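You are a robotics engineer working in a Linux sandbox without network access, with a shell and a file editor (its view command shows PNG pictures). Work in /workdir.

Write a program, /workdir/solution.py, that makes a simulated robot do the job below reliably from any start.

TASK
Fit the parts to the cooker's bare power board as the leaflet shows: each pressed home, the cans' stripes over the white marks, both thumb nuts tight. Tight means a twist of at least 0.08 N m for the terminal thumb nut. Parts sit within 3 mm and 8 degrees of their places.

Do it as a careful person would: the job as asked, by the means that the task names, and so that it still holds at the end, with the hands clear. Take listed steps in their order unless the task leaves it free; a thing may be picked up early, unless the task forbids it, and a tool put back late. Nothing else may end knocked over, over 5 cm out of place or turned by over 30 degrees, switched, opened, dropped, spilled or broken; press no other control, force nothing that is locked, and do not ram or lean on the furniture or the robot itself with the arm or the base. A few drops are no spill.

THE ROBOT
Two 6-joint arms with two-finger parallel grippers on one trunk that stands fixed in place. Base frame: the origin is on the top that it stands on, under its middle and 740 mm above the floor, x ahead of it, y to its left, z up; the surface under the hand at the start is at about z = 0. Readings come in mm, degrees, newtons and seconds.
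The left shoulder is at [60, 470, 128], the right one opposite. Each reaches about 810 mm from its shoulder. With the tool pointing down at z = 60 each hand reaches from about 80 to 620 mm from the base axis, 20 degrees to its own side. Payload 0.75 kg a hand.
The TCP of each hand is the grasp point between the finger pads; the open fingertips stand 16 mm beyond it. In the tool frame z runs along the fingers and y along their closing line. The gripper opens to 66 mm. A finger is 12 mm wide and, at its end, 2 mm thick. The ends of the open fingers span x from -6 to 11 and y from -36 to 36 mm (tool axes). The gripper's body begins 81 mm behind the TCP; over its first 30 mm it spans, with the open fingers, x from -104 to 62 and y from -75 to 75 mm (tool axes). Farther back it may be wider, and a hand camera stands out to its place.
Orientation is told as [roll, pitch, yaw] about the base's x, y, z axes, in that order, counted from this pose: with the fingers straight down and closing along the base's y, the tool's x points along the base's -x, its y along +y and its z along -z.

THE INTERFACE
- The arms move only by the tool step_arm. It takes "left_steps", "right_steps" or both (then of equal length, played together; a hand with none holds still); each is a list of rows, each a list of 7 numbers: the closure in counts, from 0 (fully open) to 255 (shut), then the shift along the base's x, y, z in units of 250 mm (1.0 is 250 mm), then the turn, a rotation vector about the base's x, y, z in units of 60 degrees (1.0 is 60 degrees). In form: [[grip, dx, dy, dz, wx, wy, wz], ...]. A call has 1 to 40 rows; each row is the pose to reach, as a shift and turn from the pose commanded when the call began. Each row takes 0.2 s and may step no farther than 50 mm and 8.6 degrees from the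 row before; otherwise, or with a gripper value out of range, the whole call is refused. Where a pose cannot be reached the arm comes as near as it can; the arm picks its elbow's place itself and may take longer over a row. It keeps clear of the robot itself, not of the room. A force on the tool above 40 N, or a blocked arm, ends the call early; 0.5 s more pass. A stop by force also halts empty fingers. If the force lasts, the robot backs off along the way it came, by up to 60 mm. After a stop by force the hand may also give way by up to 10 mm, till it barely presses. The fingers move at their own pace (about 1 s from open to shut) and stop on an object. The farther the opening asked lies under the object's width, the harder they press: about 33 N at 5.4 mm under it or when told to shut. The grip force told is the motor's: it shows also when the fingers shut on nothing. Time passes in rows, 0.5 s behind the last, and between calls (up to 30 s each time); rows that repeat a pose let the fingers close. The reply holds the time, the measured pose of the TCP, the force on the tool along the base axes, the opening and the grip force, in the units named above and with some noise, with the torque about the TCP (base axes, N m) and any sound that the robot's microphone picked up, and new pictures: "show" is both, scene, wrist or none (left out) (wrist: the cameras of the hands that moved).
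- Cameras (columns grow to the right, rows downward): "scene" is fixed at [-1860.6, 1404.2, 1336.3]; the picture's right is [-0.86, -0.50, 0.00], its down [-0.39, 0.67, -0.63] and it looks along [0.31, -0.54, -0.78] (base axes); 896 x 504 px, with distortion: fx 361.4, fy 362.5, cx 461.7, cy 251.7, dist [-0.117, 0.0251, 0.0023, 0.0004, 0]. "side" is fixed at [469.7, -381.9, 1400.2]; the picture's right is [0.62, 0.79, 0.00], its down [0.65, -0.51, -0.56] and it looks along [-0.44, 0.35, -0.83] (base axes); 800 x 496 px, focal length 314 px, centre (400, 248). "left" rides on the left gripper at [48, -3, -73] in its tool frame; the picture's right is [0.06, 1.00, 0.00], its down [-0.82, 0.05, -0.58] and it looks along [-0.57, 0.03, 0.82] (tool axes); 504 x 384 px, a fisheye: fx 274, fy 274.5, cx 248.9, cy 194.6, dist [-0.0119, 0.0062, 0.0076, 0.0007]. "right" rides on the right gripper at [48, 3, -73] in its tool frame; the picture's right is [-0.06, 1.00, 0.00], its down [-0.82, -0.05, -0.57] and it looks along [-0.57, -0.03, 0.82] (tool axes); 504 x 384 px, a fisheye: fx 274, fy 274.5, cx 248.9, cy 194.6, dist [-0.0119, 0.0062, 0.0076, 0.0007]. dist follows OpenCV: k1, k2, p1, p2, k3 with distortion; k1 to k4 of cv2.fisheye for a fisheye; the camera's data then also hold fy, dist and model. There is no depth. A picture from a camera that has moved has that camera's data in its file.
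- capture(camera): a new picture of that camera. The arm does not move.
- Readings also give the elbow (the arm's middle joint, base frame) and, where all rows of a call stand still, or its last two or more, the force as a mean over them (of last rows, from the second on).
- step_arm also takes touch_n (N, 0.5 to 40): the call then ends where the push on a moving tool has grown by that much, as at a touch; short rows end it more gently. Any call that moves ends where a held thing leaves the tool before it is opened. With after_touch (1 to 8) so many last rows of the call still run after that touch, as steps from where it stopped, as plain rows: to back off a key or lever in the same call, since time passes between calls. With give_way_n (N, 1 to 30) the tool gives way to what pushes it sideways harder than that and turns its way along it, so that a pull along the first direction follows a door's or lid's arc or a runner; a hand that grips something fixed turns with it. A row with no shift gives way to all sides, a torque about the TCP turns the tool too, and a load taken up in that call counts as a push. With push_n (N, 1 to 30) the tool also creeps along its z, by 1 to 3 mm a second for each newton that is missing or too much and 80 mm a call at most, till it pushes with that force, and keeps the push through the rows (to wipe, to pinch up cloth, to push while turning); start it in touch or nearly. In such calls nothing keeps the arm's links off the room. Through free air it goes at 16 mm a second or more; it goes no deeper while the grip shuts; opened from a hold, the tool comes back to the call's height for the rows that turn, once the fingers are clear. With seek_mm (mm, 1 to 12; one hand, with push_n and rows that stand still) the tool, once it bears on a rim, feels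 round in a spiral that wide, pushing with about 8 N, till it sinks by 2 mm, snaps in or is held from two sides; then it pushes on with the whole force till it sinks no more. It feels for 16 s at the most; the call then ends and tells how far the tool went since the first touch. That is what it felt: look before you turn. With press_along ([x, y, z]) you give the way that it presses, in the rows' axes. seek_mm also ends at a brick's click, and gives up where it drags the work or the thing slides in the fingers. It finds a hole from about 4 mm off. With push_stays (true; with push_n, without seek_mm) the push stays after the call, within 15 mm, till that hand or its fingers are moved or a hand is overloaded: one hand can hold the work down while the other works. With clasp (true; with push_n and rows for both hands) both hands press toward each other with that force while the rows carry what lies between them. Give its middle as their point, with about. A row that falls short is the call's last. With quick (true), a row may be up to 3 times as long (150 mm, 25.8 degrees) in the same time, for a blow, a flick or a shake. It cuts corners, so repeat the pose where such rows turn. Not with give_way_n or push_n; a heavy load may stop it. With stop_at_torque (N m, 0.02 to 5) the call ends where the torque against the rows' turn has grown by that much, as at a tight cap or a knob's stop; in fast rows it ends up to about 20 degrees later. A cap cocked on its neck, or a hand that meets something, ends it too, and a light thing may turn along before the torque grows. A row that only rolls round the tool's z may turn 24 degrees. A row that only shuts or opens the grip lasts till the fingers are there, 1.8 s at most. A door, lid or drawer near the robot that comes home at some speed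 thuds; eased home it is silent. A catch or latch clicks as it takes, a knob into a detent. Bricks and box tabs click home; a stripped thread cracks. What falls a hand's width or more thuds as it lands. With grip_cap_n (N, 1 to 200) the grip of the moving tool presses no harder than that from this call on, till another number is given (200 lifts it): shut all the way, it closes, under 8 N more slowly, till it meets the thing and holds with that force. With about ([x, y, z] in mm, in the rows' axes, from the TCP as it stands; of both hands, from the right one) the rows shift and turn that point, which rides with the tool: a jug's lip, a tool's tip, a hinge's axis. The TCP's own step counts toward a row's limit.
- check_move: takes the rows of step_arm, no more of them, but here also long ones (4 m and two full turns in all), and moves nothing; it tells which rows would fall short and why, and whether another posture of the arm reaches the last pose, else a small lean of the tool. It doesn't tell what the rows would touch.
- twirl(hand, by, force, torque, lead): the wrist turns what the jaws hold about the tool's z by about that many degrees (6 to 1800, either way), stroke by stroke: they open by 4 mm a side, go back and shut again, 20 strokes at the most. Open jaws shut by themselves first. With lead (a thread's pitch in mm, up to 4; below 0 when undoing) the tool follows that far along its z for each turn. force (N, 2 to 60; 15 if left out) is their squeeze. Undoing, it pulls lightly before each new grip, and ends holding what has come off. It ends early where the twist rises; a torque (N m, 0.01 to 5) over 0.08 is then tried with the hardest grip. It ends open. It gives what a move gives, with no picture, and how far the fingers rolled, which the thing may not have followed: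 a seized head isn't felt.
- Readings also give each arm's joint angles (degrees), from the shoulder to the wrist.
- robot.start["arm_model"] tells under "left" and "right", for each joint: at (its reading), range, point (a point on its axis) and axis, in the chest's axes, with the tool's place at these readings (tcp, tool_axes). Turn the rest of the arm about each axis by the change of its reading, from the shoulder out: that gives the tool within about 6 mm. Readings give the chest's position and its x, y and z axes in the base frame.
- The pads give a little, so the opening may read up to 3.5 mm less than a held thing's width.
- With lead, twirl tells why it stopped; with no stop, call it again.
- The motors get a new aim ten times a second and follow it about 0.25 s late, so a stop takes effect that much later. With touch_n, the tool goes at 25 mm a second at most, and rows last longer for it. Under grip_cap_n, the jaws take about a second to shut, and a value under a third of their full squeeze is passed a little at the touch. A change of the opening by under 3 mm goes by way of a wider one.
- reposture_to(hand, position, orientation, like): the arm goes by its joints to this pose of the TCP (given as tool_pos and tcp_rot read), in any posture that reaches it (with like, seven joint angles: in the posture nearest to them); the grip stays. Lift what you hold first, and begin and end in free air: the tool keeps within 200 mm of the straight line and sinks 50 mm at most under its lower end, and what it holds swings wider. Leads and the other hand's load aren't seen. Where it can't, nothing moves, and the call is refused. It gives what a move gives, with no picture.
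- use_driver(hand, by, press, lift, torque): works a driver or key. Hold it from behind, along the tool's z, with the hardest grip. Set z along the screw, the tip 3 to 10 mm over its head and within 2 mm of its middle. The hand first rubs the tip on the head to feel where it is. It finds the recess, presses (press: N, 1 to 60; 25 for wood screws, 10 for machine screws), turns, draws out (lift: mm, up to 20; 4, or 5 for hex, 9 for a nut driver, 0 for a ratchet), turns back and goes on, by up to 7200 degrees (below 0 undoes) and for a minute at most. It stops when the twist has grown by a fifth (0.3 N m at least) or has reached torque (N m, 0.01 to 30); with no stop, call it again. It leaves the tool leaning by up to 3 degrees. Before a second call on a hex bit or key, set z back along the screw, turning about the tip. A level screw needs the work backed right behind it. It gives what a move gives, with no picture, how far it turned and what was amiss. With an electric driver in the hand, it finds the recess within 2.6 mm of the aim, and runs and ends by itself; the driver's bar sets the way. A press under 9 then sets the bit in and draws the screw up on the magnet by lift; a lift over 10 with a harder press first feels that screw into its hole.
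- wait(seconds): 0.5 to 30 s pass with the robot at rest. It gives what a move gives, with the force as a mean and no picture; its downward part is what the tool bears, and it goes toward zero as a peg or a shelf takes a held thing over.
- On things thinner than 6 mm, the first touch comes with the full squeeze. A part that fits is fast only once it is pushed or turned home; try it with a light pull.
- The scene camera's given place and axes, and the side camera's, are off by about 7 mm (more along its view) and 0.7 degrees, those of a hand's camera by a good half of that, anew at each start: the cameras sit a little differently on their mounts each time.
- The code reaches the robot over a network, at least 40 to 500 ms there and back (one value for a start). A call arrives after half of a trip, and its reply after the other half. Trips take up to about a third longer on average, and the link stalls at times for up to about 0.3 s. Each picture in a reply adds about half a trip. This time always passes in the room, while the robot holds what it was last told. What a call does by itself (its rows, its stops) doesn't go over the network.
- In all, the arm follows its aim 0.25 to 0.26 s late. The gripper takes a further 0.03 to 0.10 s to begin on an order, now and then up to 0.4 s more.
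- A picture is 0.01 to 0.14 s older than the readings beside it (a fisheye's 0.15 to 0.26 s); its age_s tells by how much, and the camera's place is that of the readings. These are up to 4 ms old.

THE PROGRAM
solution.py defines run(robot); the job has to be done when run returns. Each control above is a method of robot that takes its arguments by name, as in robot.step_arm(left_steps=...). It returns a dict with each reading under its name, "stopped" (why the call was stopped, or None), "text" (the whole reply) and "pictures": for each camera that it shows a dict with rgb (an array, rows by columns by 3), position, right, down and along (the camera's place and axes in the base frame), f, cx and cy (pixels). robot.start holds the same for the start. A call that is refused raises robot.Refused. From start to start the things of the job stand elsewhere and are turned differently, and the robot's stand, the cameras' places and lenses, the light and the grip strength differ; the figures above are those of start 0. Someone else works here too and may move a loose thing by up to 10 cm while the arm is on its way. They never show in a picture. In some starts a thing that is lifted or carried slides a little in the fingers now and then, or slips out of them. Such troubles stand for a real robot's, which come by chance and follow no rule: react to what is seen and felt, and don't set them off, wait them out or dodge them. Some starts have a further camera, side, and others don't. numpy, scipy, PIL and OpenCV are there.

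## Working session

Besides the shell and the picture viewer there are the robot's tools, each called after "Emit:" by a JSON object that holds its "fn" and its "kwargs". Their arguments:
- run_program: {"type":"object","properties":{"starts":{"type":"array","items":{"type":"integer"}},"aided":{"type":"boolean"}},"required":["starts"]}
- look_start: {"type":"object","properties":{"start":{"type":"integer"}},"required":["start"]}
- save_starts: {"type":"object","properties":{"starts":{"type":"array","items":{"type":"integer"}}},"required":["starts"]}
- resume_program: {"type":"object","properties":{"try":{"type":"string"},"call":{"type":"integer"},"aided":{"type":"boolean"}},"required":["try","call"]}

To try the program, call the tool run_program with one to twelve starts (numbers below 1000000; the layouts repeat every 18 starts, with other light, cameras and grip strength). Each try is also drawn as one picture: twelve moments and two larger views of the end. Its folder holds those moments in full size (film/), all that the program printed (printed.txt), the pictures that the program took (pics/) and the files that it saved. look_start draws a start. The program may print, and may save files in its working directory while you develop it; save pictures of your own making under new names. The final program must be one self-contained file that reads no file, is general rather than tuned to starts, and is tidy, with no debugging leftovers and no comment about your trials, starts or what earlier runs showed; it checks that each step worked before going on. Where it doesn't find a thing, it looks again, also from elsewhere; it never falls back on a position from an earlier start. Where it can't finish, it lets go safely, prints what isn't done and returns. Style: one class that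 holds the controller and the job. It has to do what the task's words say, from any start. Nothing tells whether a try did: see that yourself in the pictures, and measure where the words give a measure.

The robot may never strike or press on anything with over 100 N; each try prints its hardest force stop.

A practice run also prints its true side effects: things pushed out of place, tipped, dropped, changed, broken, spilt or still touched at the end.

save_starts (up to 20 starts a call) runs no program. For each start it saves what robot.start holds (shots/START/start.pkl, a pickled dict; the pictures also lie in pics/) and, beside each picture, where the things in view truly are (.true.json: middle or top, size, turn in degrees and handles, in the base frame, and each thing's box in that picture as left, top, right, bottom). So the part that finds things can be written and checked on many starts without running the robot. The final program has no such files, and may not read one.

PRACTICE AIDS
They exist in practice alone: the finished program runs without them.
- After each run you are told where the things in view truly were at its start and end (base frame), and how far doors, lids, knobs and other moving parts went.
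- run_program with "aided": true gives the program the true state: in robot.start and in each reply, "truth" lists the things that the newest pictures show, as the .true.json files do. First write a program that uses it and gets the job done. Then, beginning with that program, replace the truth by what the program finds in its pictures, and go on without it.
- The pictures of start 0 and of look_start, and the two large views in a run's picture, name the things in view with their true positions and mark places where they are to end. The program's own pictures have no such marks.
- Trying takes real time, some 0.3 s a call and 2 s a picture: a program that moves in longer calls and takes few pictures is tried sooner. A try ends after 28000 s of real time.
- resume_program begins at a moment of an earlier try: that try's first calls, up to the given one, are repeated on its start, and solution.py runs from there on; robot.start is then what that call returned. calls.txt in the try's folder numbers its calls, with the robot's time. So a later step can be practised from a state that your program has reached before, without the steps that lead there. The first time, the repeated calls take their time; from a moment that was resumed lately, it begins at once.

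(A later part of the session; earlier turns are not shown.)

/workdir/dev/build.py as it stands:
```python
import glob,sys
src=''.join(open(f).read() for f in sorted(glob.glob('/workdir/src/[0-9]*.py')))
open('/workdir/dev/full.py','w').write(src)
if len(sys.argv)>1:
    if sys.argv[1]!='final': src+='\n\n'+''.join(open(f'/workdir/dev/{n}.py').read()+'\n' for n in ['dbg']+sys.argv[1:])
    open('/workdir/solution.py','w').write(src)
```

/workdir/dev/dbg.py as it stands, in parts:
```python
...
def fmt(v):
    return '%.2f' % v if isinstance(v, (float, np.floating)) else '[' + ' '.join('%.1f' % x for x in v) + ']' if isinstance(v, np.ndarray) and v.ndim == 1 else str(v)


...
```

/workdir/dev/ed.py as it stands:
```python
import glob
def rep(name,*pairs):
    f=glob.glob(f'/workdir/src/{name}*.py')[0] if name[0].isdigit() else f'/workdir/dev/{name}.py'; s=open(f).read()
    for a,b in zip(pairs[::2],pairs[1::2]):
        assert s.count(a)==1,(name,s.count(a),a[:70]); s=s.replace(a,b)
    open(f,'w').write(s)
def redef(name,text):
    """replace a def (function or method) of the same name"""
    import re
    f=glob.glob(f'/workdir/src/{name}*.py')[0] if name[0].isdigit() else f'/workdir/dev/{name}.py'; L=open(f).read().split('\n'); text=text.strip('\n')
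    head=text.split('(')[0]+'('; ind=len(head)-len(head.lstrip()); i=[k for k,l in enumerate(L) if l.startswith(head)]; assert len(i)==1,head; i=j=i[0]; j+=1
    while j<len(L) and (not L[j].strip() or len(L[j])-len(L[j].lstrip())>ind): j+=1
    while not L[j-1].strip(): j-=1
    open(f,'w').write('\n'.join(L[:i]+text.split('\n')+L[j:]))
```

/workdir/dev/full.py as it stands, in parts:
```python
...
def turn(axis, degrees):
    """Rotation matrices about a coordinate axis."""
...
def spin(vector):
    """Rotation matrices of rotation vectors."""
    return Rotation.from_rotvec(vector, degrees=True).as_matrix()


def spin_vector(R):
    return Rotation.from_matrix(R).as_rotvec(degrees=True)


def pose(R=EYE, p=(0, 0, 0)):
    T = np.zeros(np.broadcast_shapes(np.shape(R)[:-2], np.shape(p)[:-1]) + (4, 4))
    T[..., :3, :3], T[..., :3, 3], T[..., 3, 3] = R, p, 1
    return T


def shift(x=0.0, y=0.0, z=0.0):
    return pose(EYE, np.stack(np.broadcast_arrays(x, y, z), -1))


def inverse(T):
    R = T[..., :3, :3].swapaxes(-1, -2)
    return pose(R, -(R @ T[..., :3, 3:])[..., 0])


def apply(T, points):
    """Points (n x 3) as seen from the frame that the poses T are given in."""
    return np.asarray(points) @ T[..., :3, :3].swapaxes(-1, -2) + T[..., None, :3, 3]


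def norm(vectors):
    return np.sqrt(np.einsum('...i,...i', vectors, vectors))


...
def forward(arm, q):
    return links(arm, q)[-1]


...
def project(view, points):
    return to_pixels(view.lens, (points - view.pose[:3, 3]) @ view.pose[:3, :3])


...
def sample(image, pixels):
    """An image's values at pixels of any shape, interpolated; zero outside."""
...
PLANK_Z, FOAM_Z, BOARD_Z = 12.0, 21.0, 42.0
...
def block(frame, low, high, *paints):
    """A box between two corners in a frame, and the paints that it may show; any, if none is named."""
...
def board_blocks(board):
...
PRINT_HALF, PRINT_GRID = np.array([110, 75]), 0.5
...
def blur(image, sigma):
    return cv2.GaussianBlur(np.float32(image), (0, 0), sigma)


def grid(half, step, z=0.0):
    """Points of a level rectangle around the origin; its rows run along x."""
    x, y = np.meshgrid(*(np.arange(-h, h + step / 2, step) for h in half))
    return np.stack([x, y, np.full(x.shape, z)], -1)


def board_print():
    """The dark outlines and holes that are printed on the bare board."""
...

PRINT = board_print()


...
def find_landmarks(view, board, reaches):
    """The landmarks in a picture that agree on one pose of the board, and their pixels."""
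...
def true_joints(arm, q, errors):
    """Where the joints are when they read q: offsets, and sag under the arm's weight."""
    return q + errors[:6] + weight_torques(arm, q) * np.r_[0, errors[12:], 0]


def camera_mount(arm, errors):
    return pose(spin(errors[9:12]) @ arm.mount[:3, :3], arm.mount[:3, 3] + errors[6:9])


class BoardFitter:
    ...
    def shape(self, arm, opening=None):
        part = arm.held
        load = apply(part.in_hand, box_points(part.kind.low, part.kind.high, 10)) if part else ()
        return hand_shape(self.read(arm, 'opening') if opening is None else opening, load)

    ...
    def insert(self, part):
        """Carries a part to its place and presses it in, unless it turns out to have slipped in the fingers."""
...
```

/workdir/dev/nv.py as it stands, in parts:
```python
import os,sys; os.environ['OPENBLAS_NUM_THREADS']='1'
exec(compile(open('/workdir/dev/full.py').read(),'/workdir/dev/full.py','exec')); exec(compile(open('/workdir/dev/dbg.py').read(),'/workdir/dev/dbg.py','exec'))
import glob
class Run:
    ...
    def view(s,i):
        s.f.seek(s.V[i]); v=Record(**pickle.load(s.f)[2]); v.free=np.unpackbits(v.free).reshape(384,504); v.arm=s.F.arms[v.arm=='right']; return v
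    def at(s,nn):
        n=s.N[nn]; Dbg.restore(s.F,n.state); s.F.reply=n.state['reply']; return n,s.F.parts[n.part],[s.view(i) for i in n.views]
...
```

View /tmp/o.png

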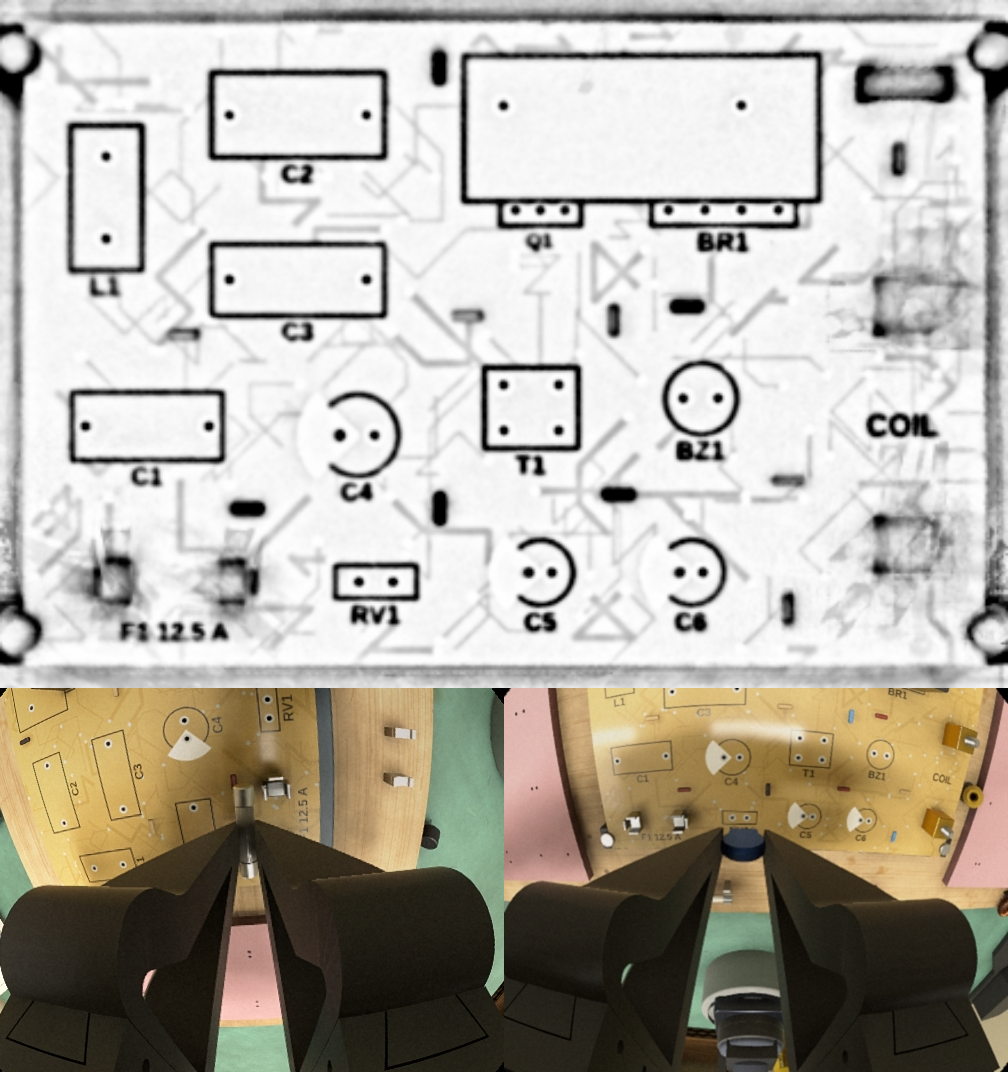

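```bash
cd /workdir/dev; cat > /tmp/p.py <<'E'
import sys; sys.path.insert(0,'/workdir/dev')
from ed import *
redef('30','''
def ink_seen(view, points, hidden=()):
    """How much darker than their surroundings points look, and whether they are in sight past the hidden blocks."""
    green, free = view.rgb[..., 1], view.free.copy()
    for thing in hidden:
        hull = cv2.convexHull(np.int32(np.clip(project(view, thing.corners), -999, 999)))
        cv2.polylines(cv2.fillConvexPoly(free, hull, 0), [hull], True, 0, 7)
    ink = np.clip(1 - green / (cv2.medianBlur(green, 11) + 1.0), 0, 0.3)
    seen = sample(np.float32(np.dstack([ink * free, free])), project(view, points))
    return seen[..., 0], seen[..., 1]


def lines_of(image, width=1):
    """The lines of about a width in an image, faint and strong ones brought closer together."""
    image = blur(image, width) - blur(image, 3 * width)
    return image / np.sqrt(blur(image ** 2, 8) + 0.1 * np.mean(image ** 2) + 1e-9)
''')
redef('30','''
def board_guesses(view, board, reach, swing, scales=(0.88, 0.92, 0.96, 1, 1.04, 1.08, 1.13), ink=PRINT, hidden=()):
    """Poses within reach and swing of the given one at which the board's ink may lie."""
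    plan, _ = ink_seen(view, apply(board, grid(PRINT_HALF + reach, 2 * PRINT_GRID, BOARD_Z)), hidden)
    plan, wanted = lines_of(blur(plan, 1)), lines_of(blur(ink, 2)[::2, ::2])
    middle, guesses = PRINT_HALF + reach, []
    for yaw, scale in product(np.arange(-swing, swing + 1, 2.0), scales):
        warped = cv2.warpAffine(plan, cv2.getRotationMatrix2D(middle.tolist(), yaw, scale), plan.shape[::-1])
        _, score, _, corner = cv2.minMaxLoc(cv2.matchTemplate(warped, wanted, cv2.TM_CCORR))
        T = board @ pose(turn(Z, yaw)) @ shift(*(np.array(corner) - reach) / scale, BOARD_Z)
        T[:3, 3] += (T[:3, 3] - view.pose[:3, 3]) * (scale - 1)
        guesses.append((score, T @ shift(z=-BOARD_Z)))
    return [T for _, T in sorted(guesses, key=lambda guess: -guess[0])[:3]]


def learn_ink(sightings):
    """All that is printed on the bare board, from pictures in which its pose is known."""
    total, weights = 0, 1e-12
    for sighting in sightings:
        points = apply(sighting.board, FACE)
        ink, seen = ink_seen(sighting.view, points, board_blocks(sighting.board)[2:])
        weight = seen / norm(points - sighting.view.pose[:3, 3]) ** 3
        total, weights = total + ink * weight, weights + weight
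    return total / weights * (abs(FACE[..., :2]) < PRINT_HALF - 7).all(-1)


def align_board(view, board, ink, hidden, focus):
    """Moves the board until its ink lies on the picture's, above all near a focus; tells how well and over what area."""
    for width in (2.5, 2.5, 2.5, 1.2, 1.2, 1.2):
        points = apply(board, FACE)
        plan, seen = ink_seen(view, points, hidden)
        seen = ndimage.binary_erosion((seen > 0.9) & (ink > 0), iterations=3)
        if seen.sum() < 1000:
            return board, 0, 0
        wanted = blur(ink, width) - blur(ink, 3 * width)
        slope = np.stack(np.gradient(wanted, PRINT_GRID)[::-1], -1)[seen] @ board[:3, :2].T
        points, wanted, found = points[seen], wanted[seen], (blur(plan, width) - blur(plan, 3 * width))[seen]
        sight, weight = points - view.pose[:3, 3], 1 / (1 + (norm(points - focus) / 40) ** 2)
        slope[:, Z] -= (slope * sight).sum(1) / sight[:, Z]
        strength = np.sqrt((weight @ wanted ** 2) / (weight @ found ** 2 + 1e-9))
        J = np.hstack([slope, np.radians(np.cross(points - focus, slope))])
        prior = np.diag([0.01, 0.01, 0.02, 0.3, 0.3, 0.03])
        step = np.linalg.solve(J.T * weight @ J + prior, J.T * weight @ (wanted - strength * found))
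        board = pose(spin(step[3:]), focus + step[:3]) @ shift(*-focus) @ board
    return board, strength * (weight * wanted) @ found / (weight @ wanted ** 2), seen.sum() * PRINT_GRID ** 2
''')
rep('30','PRINT = board_print()\n','PRINT, FACE = board_print(), grid(PRINT_HALF, PRINT_GRID, BOARD_Z)\n')
E
python3 /tmp/p.py; python3 build.py; cat > t_tr.py <<'E'
from nv import *
for name in sys.argv[1:]:
  R=Run(name); n,p,_=R.at(1); F=R.F; S=[]
  for i in range(40):
    v=R.view(i); v.mount=camera_mount(v.arm,v.arm.errors); v.pose=forward(v.arm,true_joints(v.arm,v.q,v.arm.errors))@v.mount
    m,px,b=find_landmarks(v,F.board,(3,1.5))
    if len(m)>=10: S.append(Record(view=v,board=b))
  ink=learn_ink(S); print(len(S),(ink>0).mean())
  for nn,n in R.N.items():
    if n.what not in('feel','inspect') or abs(apply(inverse(F.board),[n.T[:3,3]])[0,:2]/(105,70)).max()>1: continue
    n,p,V=R.at(nn); s=''
    for v in V[:2]:
        foc=n.T[:3,3]*(1,1,0)+(0,0,42); hid=board_blocks(F.board)[2:]+[block(q.pose,*q.bounds) for q in F.parts if q.fitted]+[block(n.T,*p.bounds)]
        t=time.time(); b,c,a=align_board(v,F.board,ink,hid,foc); w=''
        if c<.6:
            w='(%.2f)'%c; b,c,a=max((align_board(v,g,ink,hid,foc) for g in board_guesses(v,F.board,40,10,(1,),ink,hid)),key=lambda x:x[1])
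        M=b@inverse(F.board); tr=[t_ for t_ in v.truth if 'holder' in t_['name']]
        s+=' | %s c%.2f%s a%d d%s r%s'%(v.arm.name[0],c,w,a,fmt(apply(M,[foc])[0]-foc),fmt(spin_vector(M[:3,:3])))
    print(nn,n.what[:4],p.kind.name[:5],s,tr and (tr[0]['centre'][:2],tr[0]['yaw']),'%.1fs'%(time.time()-t))
E
timeout 500 python3 t_tr.py 16:33 16:28 | sed 's/\.0,/,/g; s/\.0]/]/g' | awk 'NR%2==1'
```

```text
29 0.7970182535915806
12 feel recti  | r c0.91 a12313 d[-0.4 -0.7 -0.4] r[0.3 -0.0 0.1] ([263, -15], -90.0) 0.3s
18 feel recti  | r c0.88 a11657 d[-0.4 0.1 -0.5] r[-0.1 0.2 0] [] 0.3s
32 feel recti  | r c0.92 a13759 d[-0.2 -0.6 -0.4] r[0.4 0.2 0.1] [] 0.3s
40 feel recti  | l c0.94 a8716 d[-1.2 -0.4 0.7] r[0.3 -0.3 0] ([263, -15], -90.0) 0.3s
49 insp recti  | r c0.92 a12621 d[0.2 -0.6 0.3] r[-0.1 0.2 0] | r c0.89 a16372 d[-0.1 -0.6 -0.9] r[0.1 0.1 0.1] ([263, -15], -90.0) 0.3s
93 feel heat   | l c0.92 a7282 d[-1.1 -1.0 0.3] r[0.1 -0.1 -0] ([263, -15], -90.0) 0.3s
112 feel clip  | r c0.88 a9157 d[-0.7 -0.4 -0] r[0.2 0.3 0] ([263, -15], -90.0) 0.3s
120 insp clip  | r c0.90 a8349 d[0.1 -0.7 0.2] r[-0.0 0.2 0] | r c0.86 a11899 d[0.1 0.3 -0.9] r[0.4 0.2 0.1] ([263, -15], -90.0) 0.3s
132 feel clip  | l c0.94 a8536 d[-0.4 -0.6 0.7] r[0.1 0.1 -0] ([263, -15], -90.0) 0.3s
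148 feel nut  | r c0.81 a5069 d[-0.5 0.1 -0.6] r[0.2 -0.1 0] ([263, -15], -90.0) 0.2s
154 insp nut  | r c0.82 a7757 d[-0.3 -0.3 -0.4] r[0.1 -0.0 -0.1] | r c0.86 a13448 d[-0.1 0.4 -0.8] r[0.3 0.1 0] ([263, -15], -90.0) 0.3s
167 feel nut  | l c0.88 a5863 d[-1.5 2.2 -0.8] r[0.4 -0.2 0] [] 0.3s
173 insp nut  | r c0.90 a10150 d[0.2 0.8 -0.3] r[0.3 0.1 0.1] | r c0.93 a6268 d[0.5 0.2 -0.9] r[0.1 -0.2 -0.1] [] 0.3s
186 feel varis  | l c0.96 a11846 d[0.0 0.6 0.4] r[-0.1 -0.4 0.1] [] 0.3s
195 insp varis  | l c0.95 a9121 d[-0.5 0.6 1.8] r[0.5 0.1 0.1] | l c0.95 a10104 d[0.2 -0.2 -0.1] r[0.2 -0.2 0.2] [] 0.3s
207 feel fuse  | l c0.95 a5927 d[0.7 0.7 0.5] r[0.4 -0.4 0.1] [] 0.2s
29 0.7962573733812461
11 feel recti  | r c0.90 a10858 d[0.3 0.3 0.1] r[0.0 0.1 -0] ([263, -15], -90.0) 0.3s
25 feel recti  | r c0.93 a12330 d[0.2 -0.2 -0.2] r[0.2 0.2 0.1] ([263, -15], -90.0) 0.3s
31 feel recti  | l c0.96 a9545 d[-0.1 -0.4 -0.5] r[0.1 0.3 0] ([263, -15], -90.0) 0.3s
41 insp recti  | r c0.92 a11570 d[0.1 0.4 0.7] r[-0.0 0.0 0] | r c0.90 a15357 d[0.1 0.2 -0.3] r[-0.0 0.3 0.1] ([263, -15], -90.0) 0.3s
56 feel trans  | r c0.92 a8828 d[0.0 0.3 0.1] r[-0.0 0.0 0] [] 0.3s
64 insp trans  | r c0.93 a8186 d[0.0 0.0 1.1] r[-0.2 -0.1 0.1] | r c0.93 a10349 d[-0.2 0.1 0.2] r[0.1 0.2 0.1] [] 0.3s
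101 feel clip  | r c0.83(0.03) a8420 d[-7.8 5.5 -0.1] r[0.1 0.2 1.8] ([254, -10], -88.0) 1.6s
115 insp clip  | r c0.83(0.15) a8449 d[-7.8 6.0 0.5] r[-0.1 0.2 1.9] | r c0.76(0.05) a13729 d[-7.7 6.0 0] r[0.0 0.3 1.9] ([254, -10], -88.0) 1.2s
158 feel nut  | r c0.10(0.00) a2148 d[-40.6 25.4 -0.2] r[-0.0 -0.0 8] ([254, -10], -88.0) 0.9s
162 feel nut  | r c0.87(0.04) a3838 d[-6.1 5.3 0] r[0.0 -0.0 1.9] ([254, -10], -88.0) 0.9s
172 insp nut  | r c0.73(0.09) a9809 d[-7.1 4.7 0.2] r[0.0 -0.1 1.8] | r c0.85(0.03) a12994 d[-6.6 4.8 -0.6] r[-0.1 0.1 2] ([254, -10], -88.0) 1.2s
194 feel nut  | l c0.67(0.30) a2969 d[-10.2 6.6 0.3] r[-0.1 -0.1 1.3] ([254, -10], -88.0) 0.9s
198 feel nut  | l c0.88(0.02) a4109 d[-6.3 3.6 -0.3] r[-0.1 -0.0 1.7] ([254, -10], -88.0) 1.0s
207 insp nut  | r c0.83(0.01) a10161 d[-6.4 3.0 0.3] r[0.1 0.2 1.9] | r c0.89(-0.02) a4579 d[-6.5 3.0 -0.2] r[-0.1 0.1 2] ([254, -10], -88.0) 1.0s
225 feel varis  | l c0.94(-0.00) a13141 d[-9.6 2.9 1.3] r[0.0 0.1 1.8] ([254, -10], -88.0) 1.1s
236 insp varis  | l c0.96(0.00) a10901 d[-10.2 2.6 1.3] r[0.2 0.2 1.9] | l c0.95(0.01) a10658 d[-10.0 2.9 0.5] r[0.0 0.3 1.8] ([254, -10], -88.0) 1.0s
246 feel varis  | r c0.91(0.04) a4583 d[-11.0 2.4 0.5] r[-0.0 0.2 2] ([254, -10], -88.0) 0.9s
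267 feel fuse  | r c0.96(0.02) a7867 d[-12.0 2.5 0.7] r[0.2 0.2 1.9] ([254, -10], -88.0) 1.0s
```

```bash
cd /workdir/runs; grep -hE '====|hover|push  |eased|misfit|anchor' 016_start28/log.txt 015_start28/log.txt 015_start33/log.txt | cut -c1-110 | sed -E 's/^(n[0-9]+) #[0-9]+/\1/; s/spread.*//' | awk '!/misfit  beside=[0-9]{2,3}\./' | head -90; cd ../dev; timeout 100 python3 nv.py 16:33 r45 93 102.012 18 40
```

```text
n1 ==== rectifier  t=138 real=207
n10 anchor  n=15 median=[0.2 0.0 -0.0] 
n12 anchor  n=8 median=[0.4 0.3 0.0] 
n13 hover d[-0.1 0.5 9.3] r[0.0 -0.0 0.0] 
n14 push  force=3 off=[-0.2 0.4 3.9] sounds= F=[2.1 4.1 13.4]
n15 push  force=9 off=[-0.1 0.5 3.9] sounds= F=[2.5 3.9 17.2]
n16 push  force=15 off=[-0.2 0.7 3.9] sounds= F=[-4.5 -7.1 14.7]
n17 push  force=20 off=[-0.2 0.7 3.7] sounds= F=[1.6 1.5 23.2]
n18 push  force=25 off=[-0.3 0.7 3.6] sounds= F=[-3.8 -5.8 23.0]
n19 eased  off=[-0.1 0.8 4.1]
n21 misfit  beside=6.55 above=2.98 turned=92.37
n32 anchor  n=8 median=[0.1 -0.4 -0.0] 
n34 anchor  n=10 median=[0.1 -0.0 0.0] 
n35 hover d[0.1 0.3 9.2] r[0.1 -0.1 0.1] 
n36 push  force=3 off=[-0.3 -0.6 3.2] sounds= F=[2.9 -6.4 7.6]
n37 push  force=9 off=[-0.4 -0.5 2.2] sounds= F=[-5.5 9.7 4.9]
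n38 push  force=15 off=[-0.5 -0.8 0.7] sounds= F=[-1.3 3.3 8.6]
n39 push  force=20 off=[-0.7 -0.8 -2.3] sounds=snap F=[-2.9 3.9 10.7]
n40 eased  off=[-0.2 -0.8 -1.9]
n42 misfit  beside=1.23 above=0.46 turned=2.00
n43 ==== transistor  t=352 real=493
n55 anchor  n=10 median=[0.1 -0.0 0.0] 
n57 anchor  n=8 median=[0.0 0.3 0.0] 
n58 hover d[0.9 0.3 9.6] r[-0.1 -0.2 0.1] 
n59 push  force=3 off=[-0.2 -0.0 4.6] sounds= F=[2.3 4.9 11.4]
n60 push  force=9 off=[-0.4 -0.1 3.0] sounds= F=[0.5 1.2 11.3]
n61 push  force=15 off=[-0.1 -0.1 -0.8] sounds=snap F=[4.0 6.3 16.5]
n62 eased  off=[-0.1 -0.2 -0.6]
n65 misfit  beside=0.25 above=0.20 turned=2.35
n66 ==== heat sink  t=475 real=661
n91 ==== clip  t=612 real=905
n100 anchor  n=3 median=[-1.7 2.8 -0.0] 
n102 anchor  n=1 median=[-1.5 2.8 0.0] 
n103 hover d[0.0 -0.9 16.0] r[-0.0 -0.0 -0.1] 
n104 push  force=3 off=[-0.1 0.5 2.8] sounds= F=[3.0 3.8 8.2]
n105 push  force=9 off=[-0.8 -1.4 -3.0] sounds= F=[-3.6 -6.2 2.5]
n106 push  force=15 off=[-0.1 -2.5 -6.2] sounds= F=[1.2 0.0 5.7]
n107 push  force=20 off=[0.5 -2.7 -8.2] sounds= F=[2.4 2.4 8.5]
n108 push  force=25 off=[0.7 -3.4 -11.4] sounds= F=[3.4 0.7 10.1]
n109 eased  off=[1.3 -3.9 -11.2]
n111 misfit  beside=6.51 above=-10.76 turned=0.12
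n116 misfit  beside=6.02 above=-11.01 turned=0.08
n121 misfit  beside=5.92 above=-10.69 turned=0.10
n125 ==== clip  t=838 real=1336
n146 ==== nut  t=1033 real=1553
n161 anchor  n=0 median=0 
n163 anchor  n=1 median=[-0.9 3.4 -0.0] 
n164 hover d[-0.0 -0.1 11.1] r[-0.0 -0.1 0.0] 
n167 misfit  beside=7.85 above=0.70 turned=162.76
n184 ==== nut  t=1303 real=1918
n197 anchor  n=0 median=0 
n199 anchor  n=0 median=0 
n200 hover d[0.2 -0.4 9.9] r[-0.0 -0.1 -0.2] 
n217 ==== varistor  t=1520 real=2219
n226 anchor  n=0 median=0 
n228 anchor  n=1 median=[-2.2 3.6 0.0] 
n229 hover d[-0.5 -0.0 10.0] r[-0.1 -0.0 0.0] 
n230 push  force=3 off=[0.7 -2.0 7.1] sounds= F=[3.8 -9.6 16.3]
n231 push  force=9 off=[0.7 -2.0 7.0] sounds= F=[-0.9 5.9 11.8]
n232 push  force=15 off=[0.6 -1.9 6.9] sounds= F=[1.8 -1.4 20.6]
n233 push  force=20 off=[0.5 -2.0 6.6] sounds= F=[2.2 -4.1 22.9]
n234 push  force=25 off=[0.3 -1.9 5.3] sounds= F=[2.0 -7.5 26.2]
n235 eased  off=[0.9 -1.4 5.8]
n237 misfit  beside=8.16 above=3.08 turned=91.23
n242 misfit  beside=8.18 above=3.62 turned=92.23
n252 ==== fuse  t=1691 real=2451
n266 anchor  n=0 median=0 
n268 anchor  n=0 median=0 
n269 hover d[0.0 -0.1 9.3] r[-0.0 -0.1 -0.0] 
n270 push  force=3 off=[-0.2 0.1 -1.9] sounds= F=[-1.3 -6.6 -2.4]
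n271 push  force=9 off=[-0.9 0.3 -1.9] sounds= F=[0.8 2.5 3.2]
n272 push  force=15 off=[-1.0 -0.5 -7.1] sounds= F=[-2.4 -11.1 1.7]
n273 push  force=20 off=[-1.0 -0.5 -7.1] sounds= F=[-0.3 -2.2 8.4]
n274 push  force=25 off=[-1.1 -0.5 -7.2] sounds= F=[-0.1 4.5 14.4]
n275 eased  off=[-1.3 -0.8 -6.7]
n277 misfit  beside=1.41 above=-6.44 turned=0.06
```

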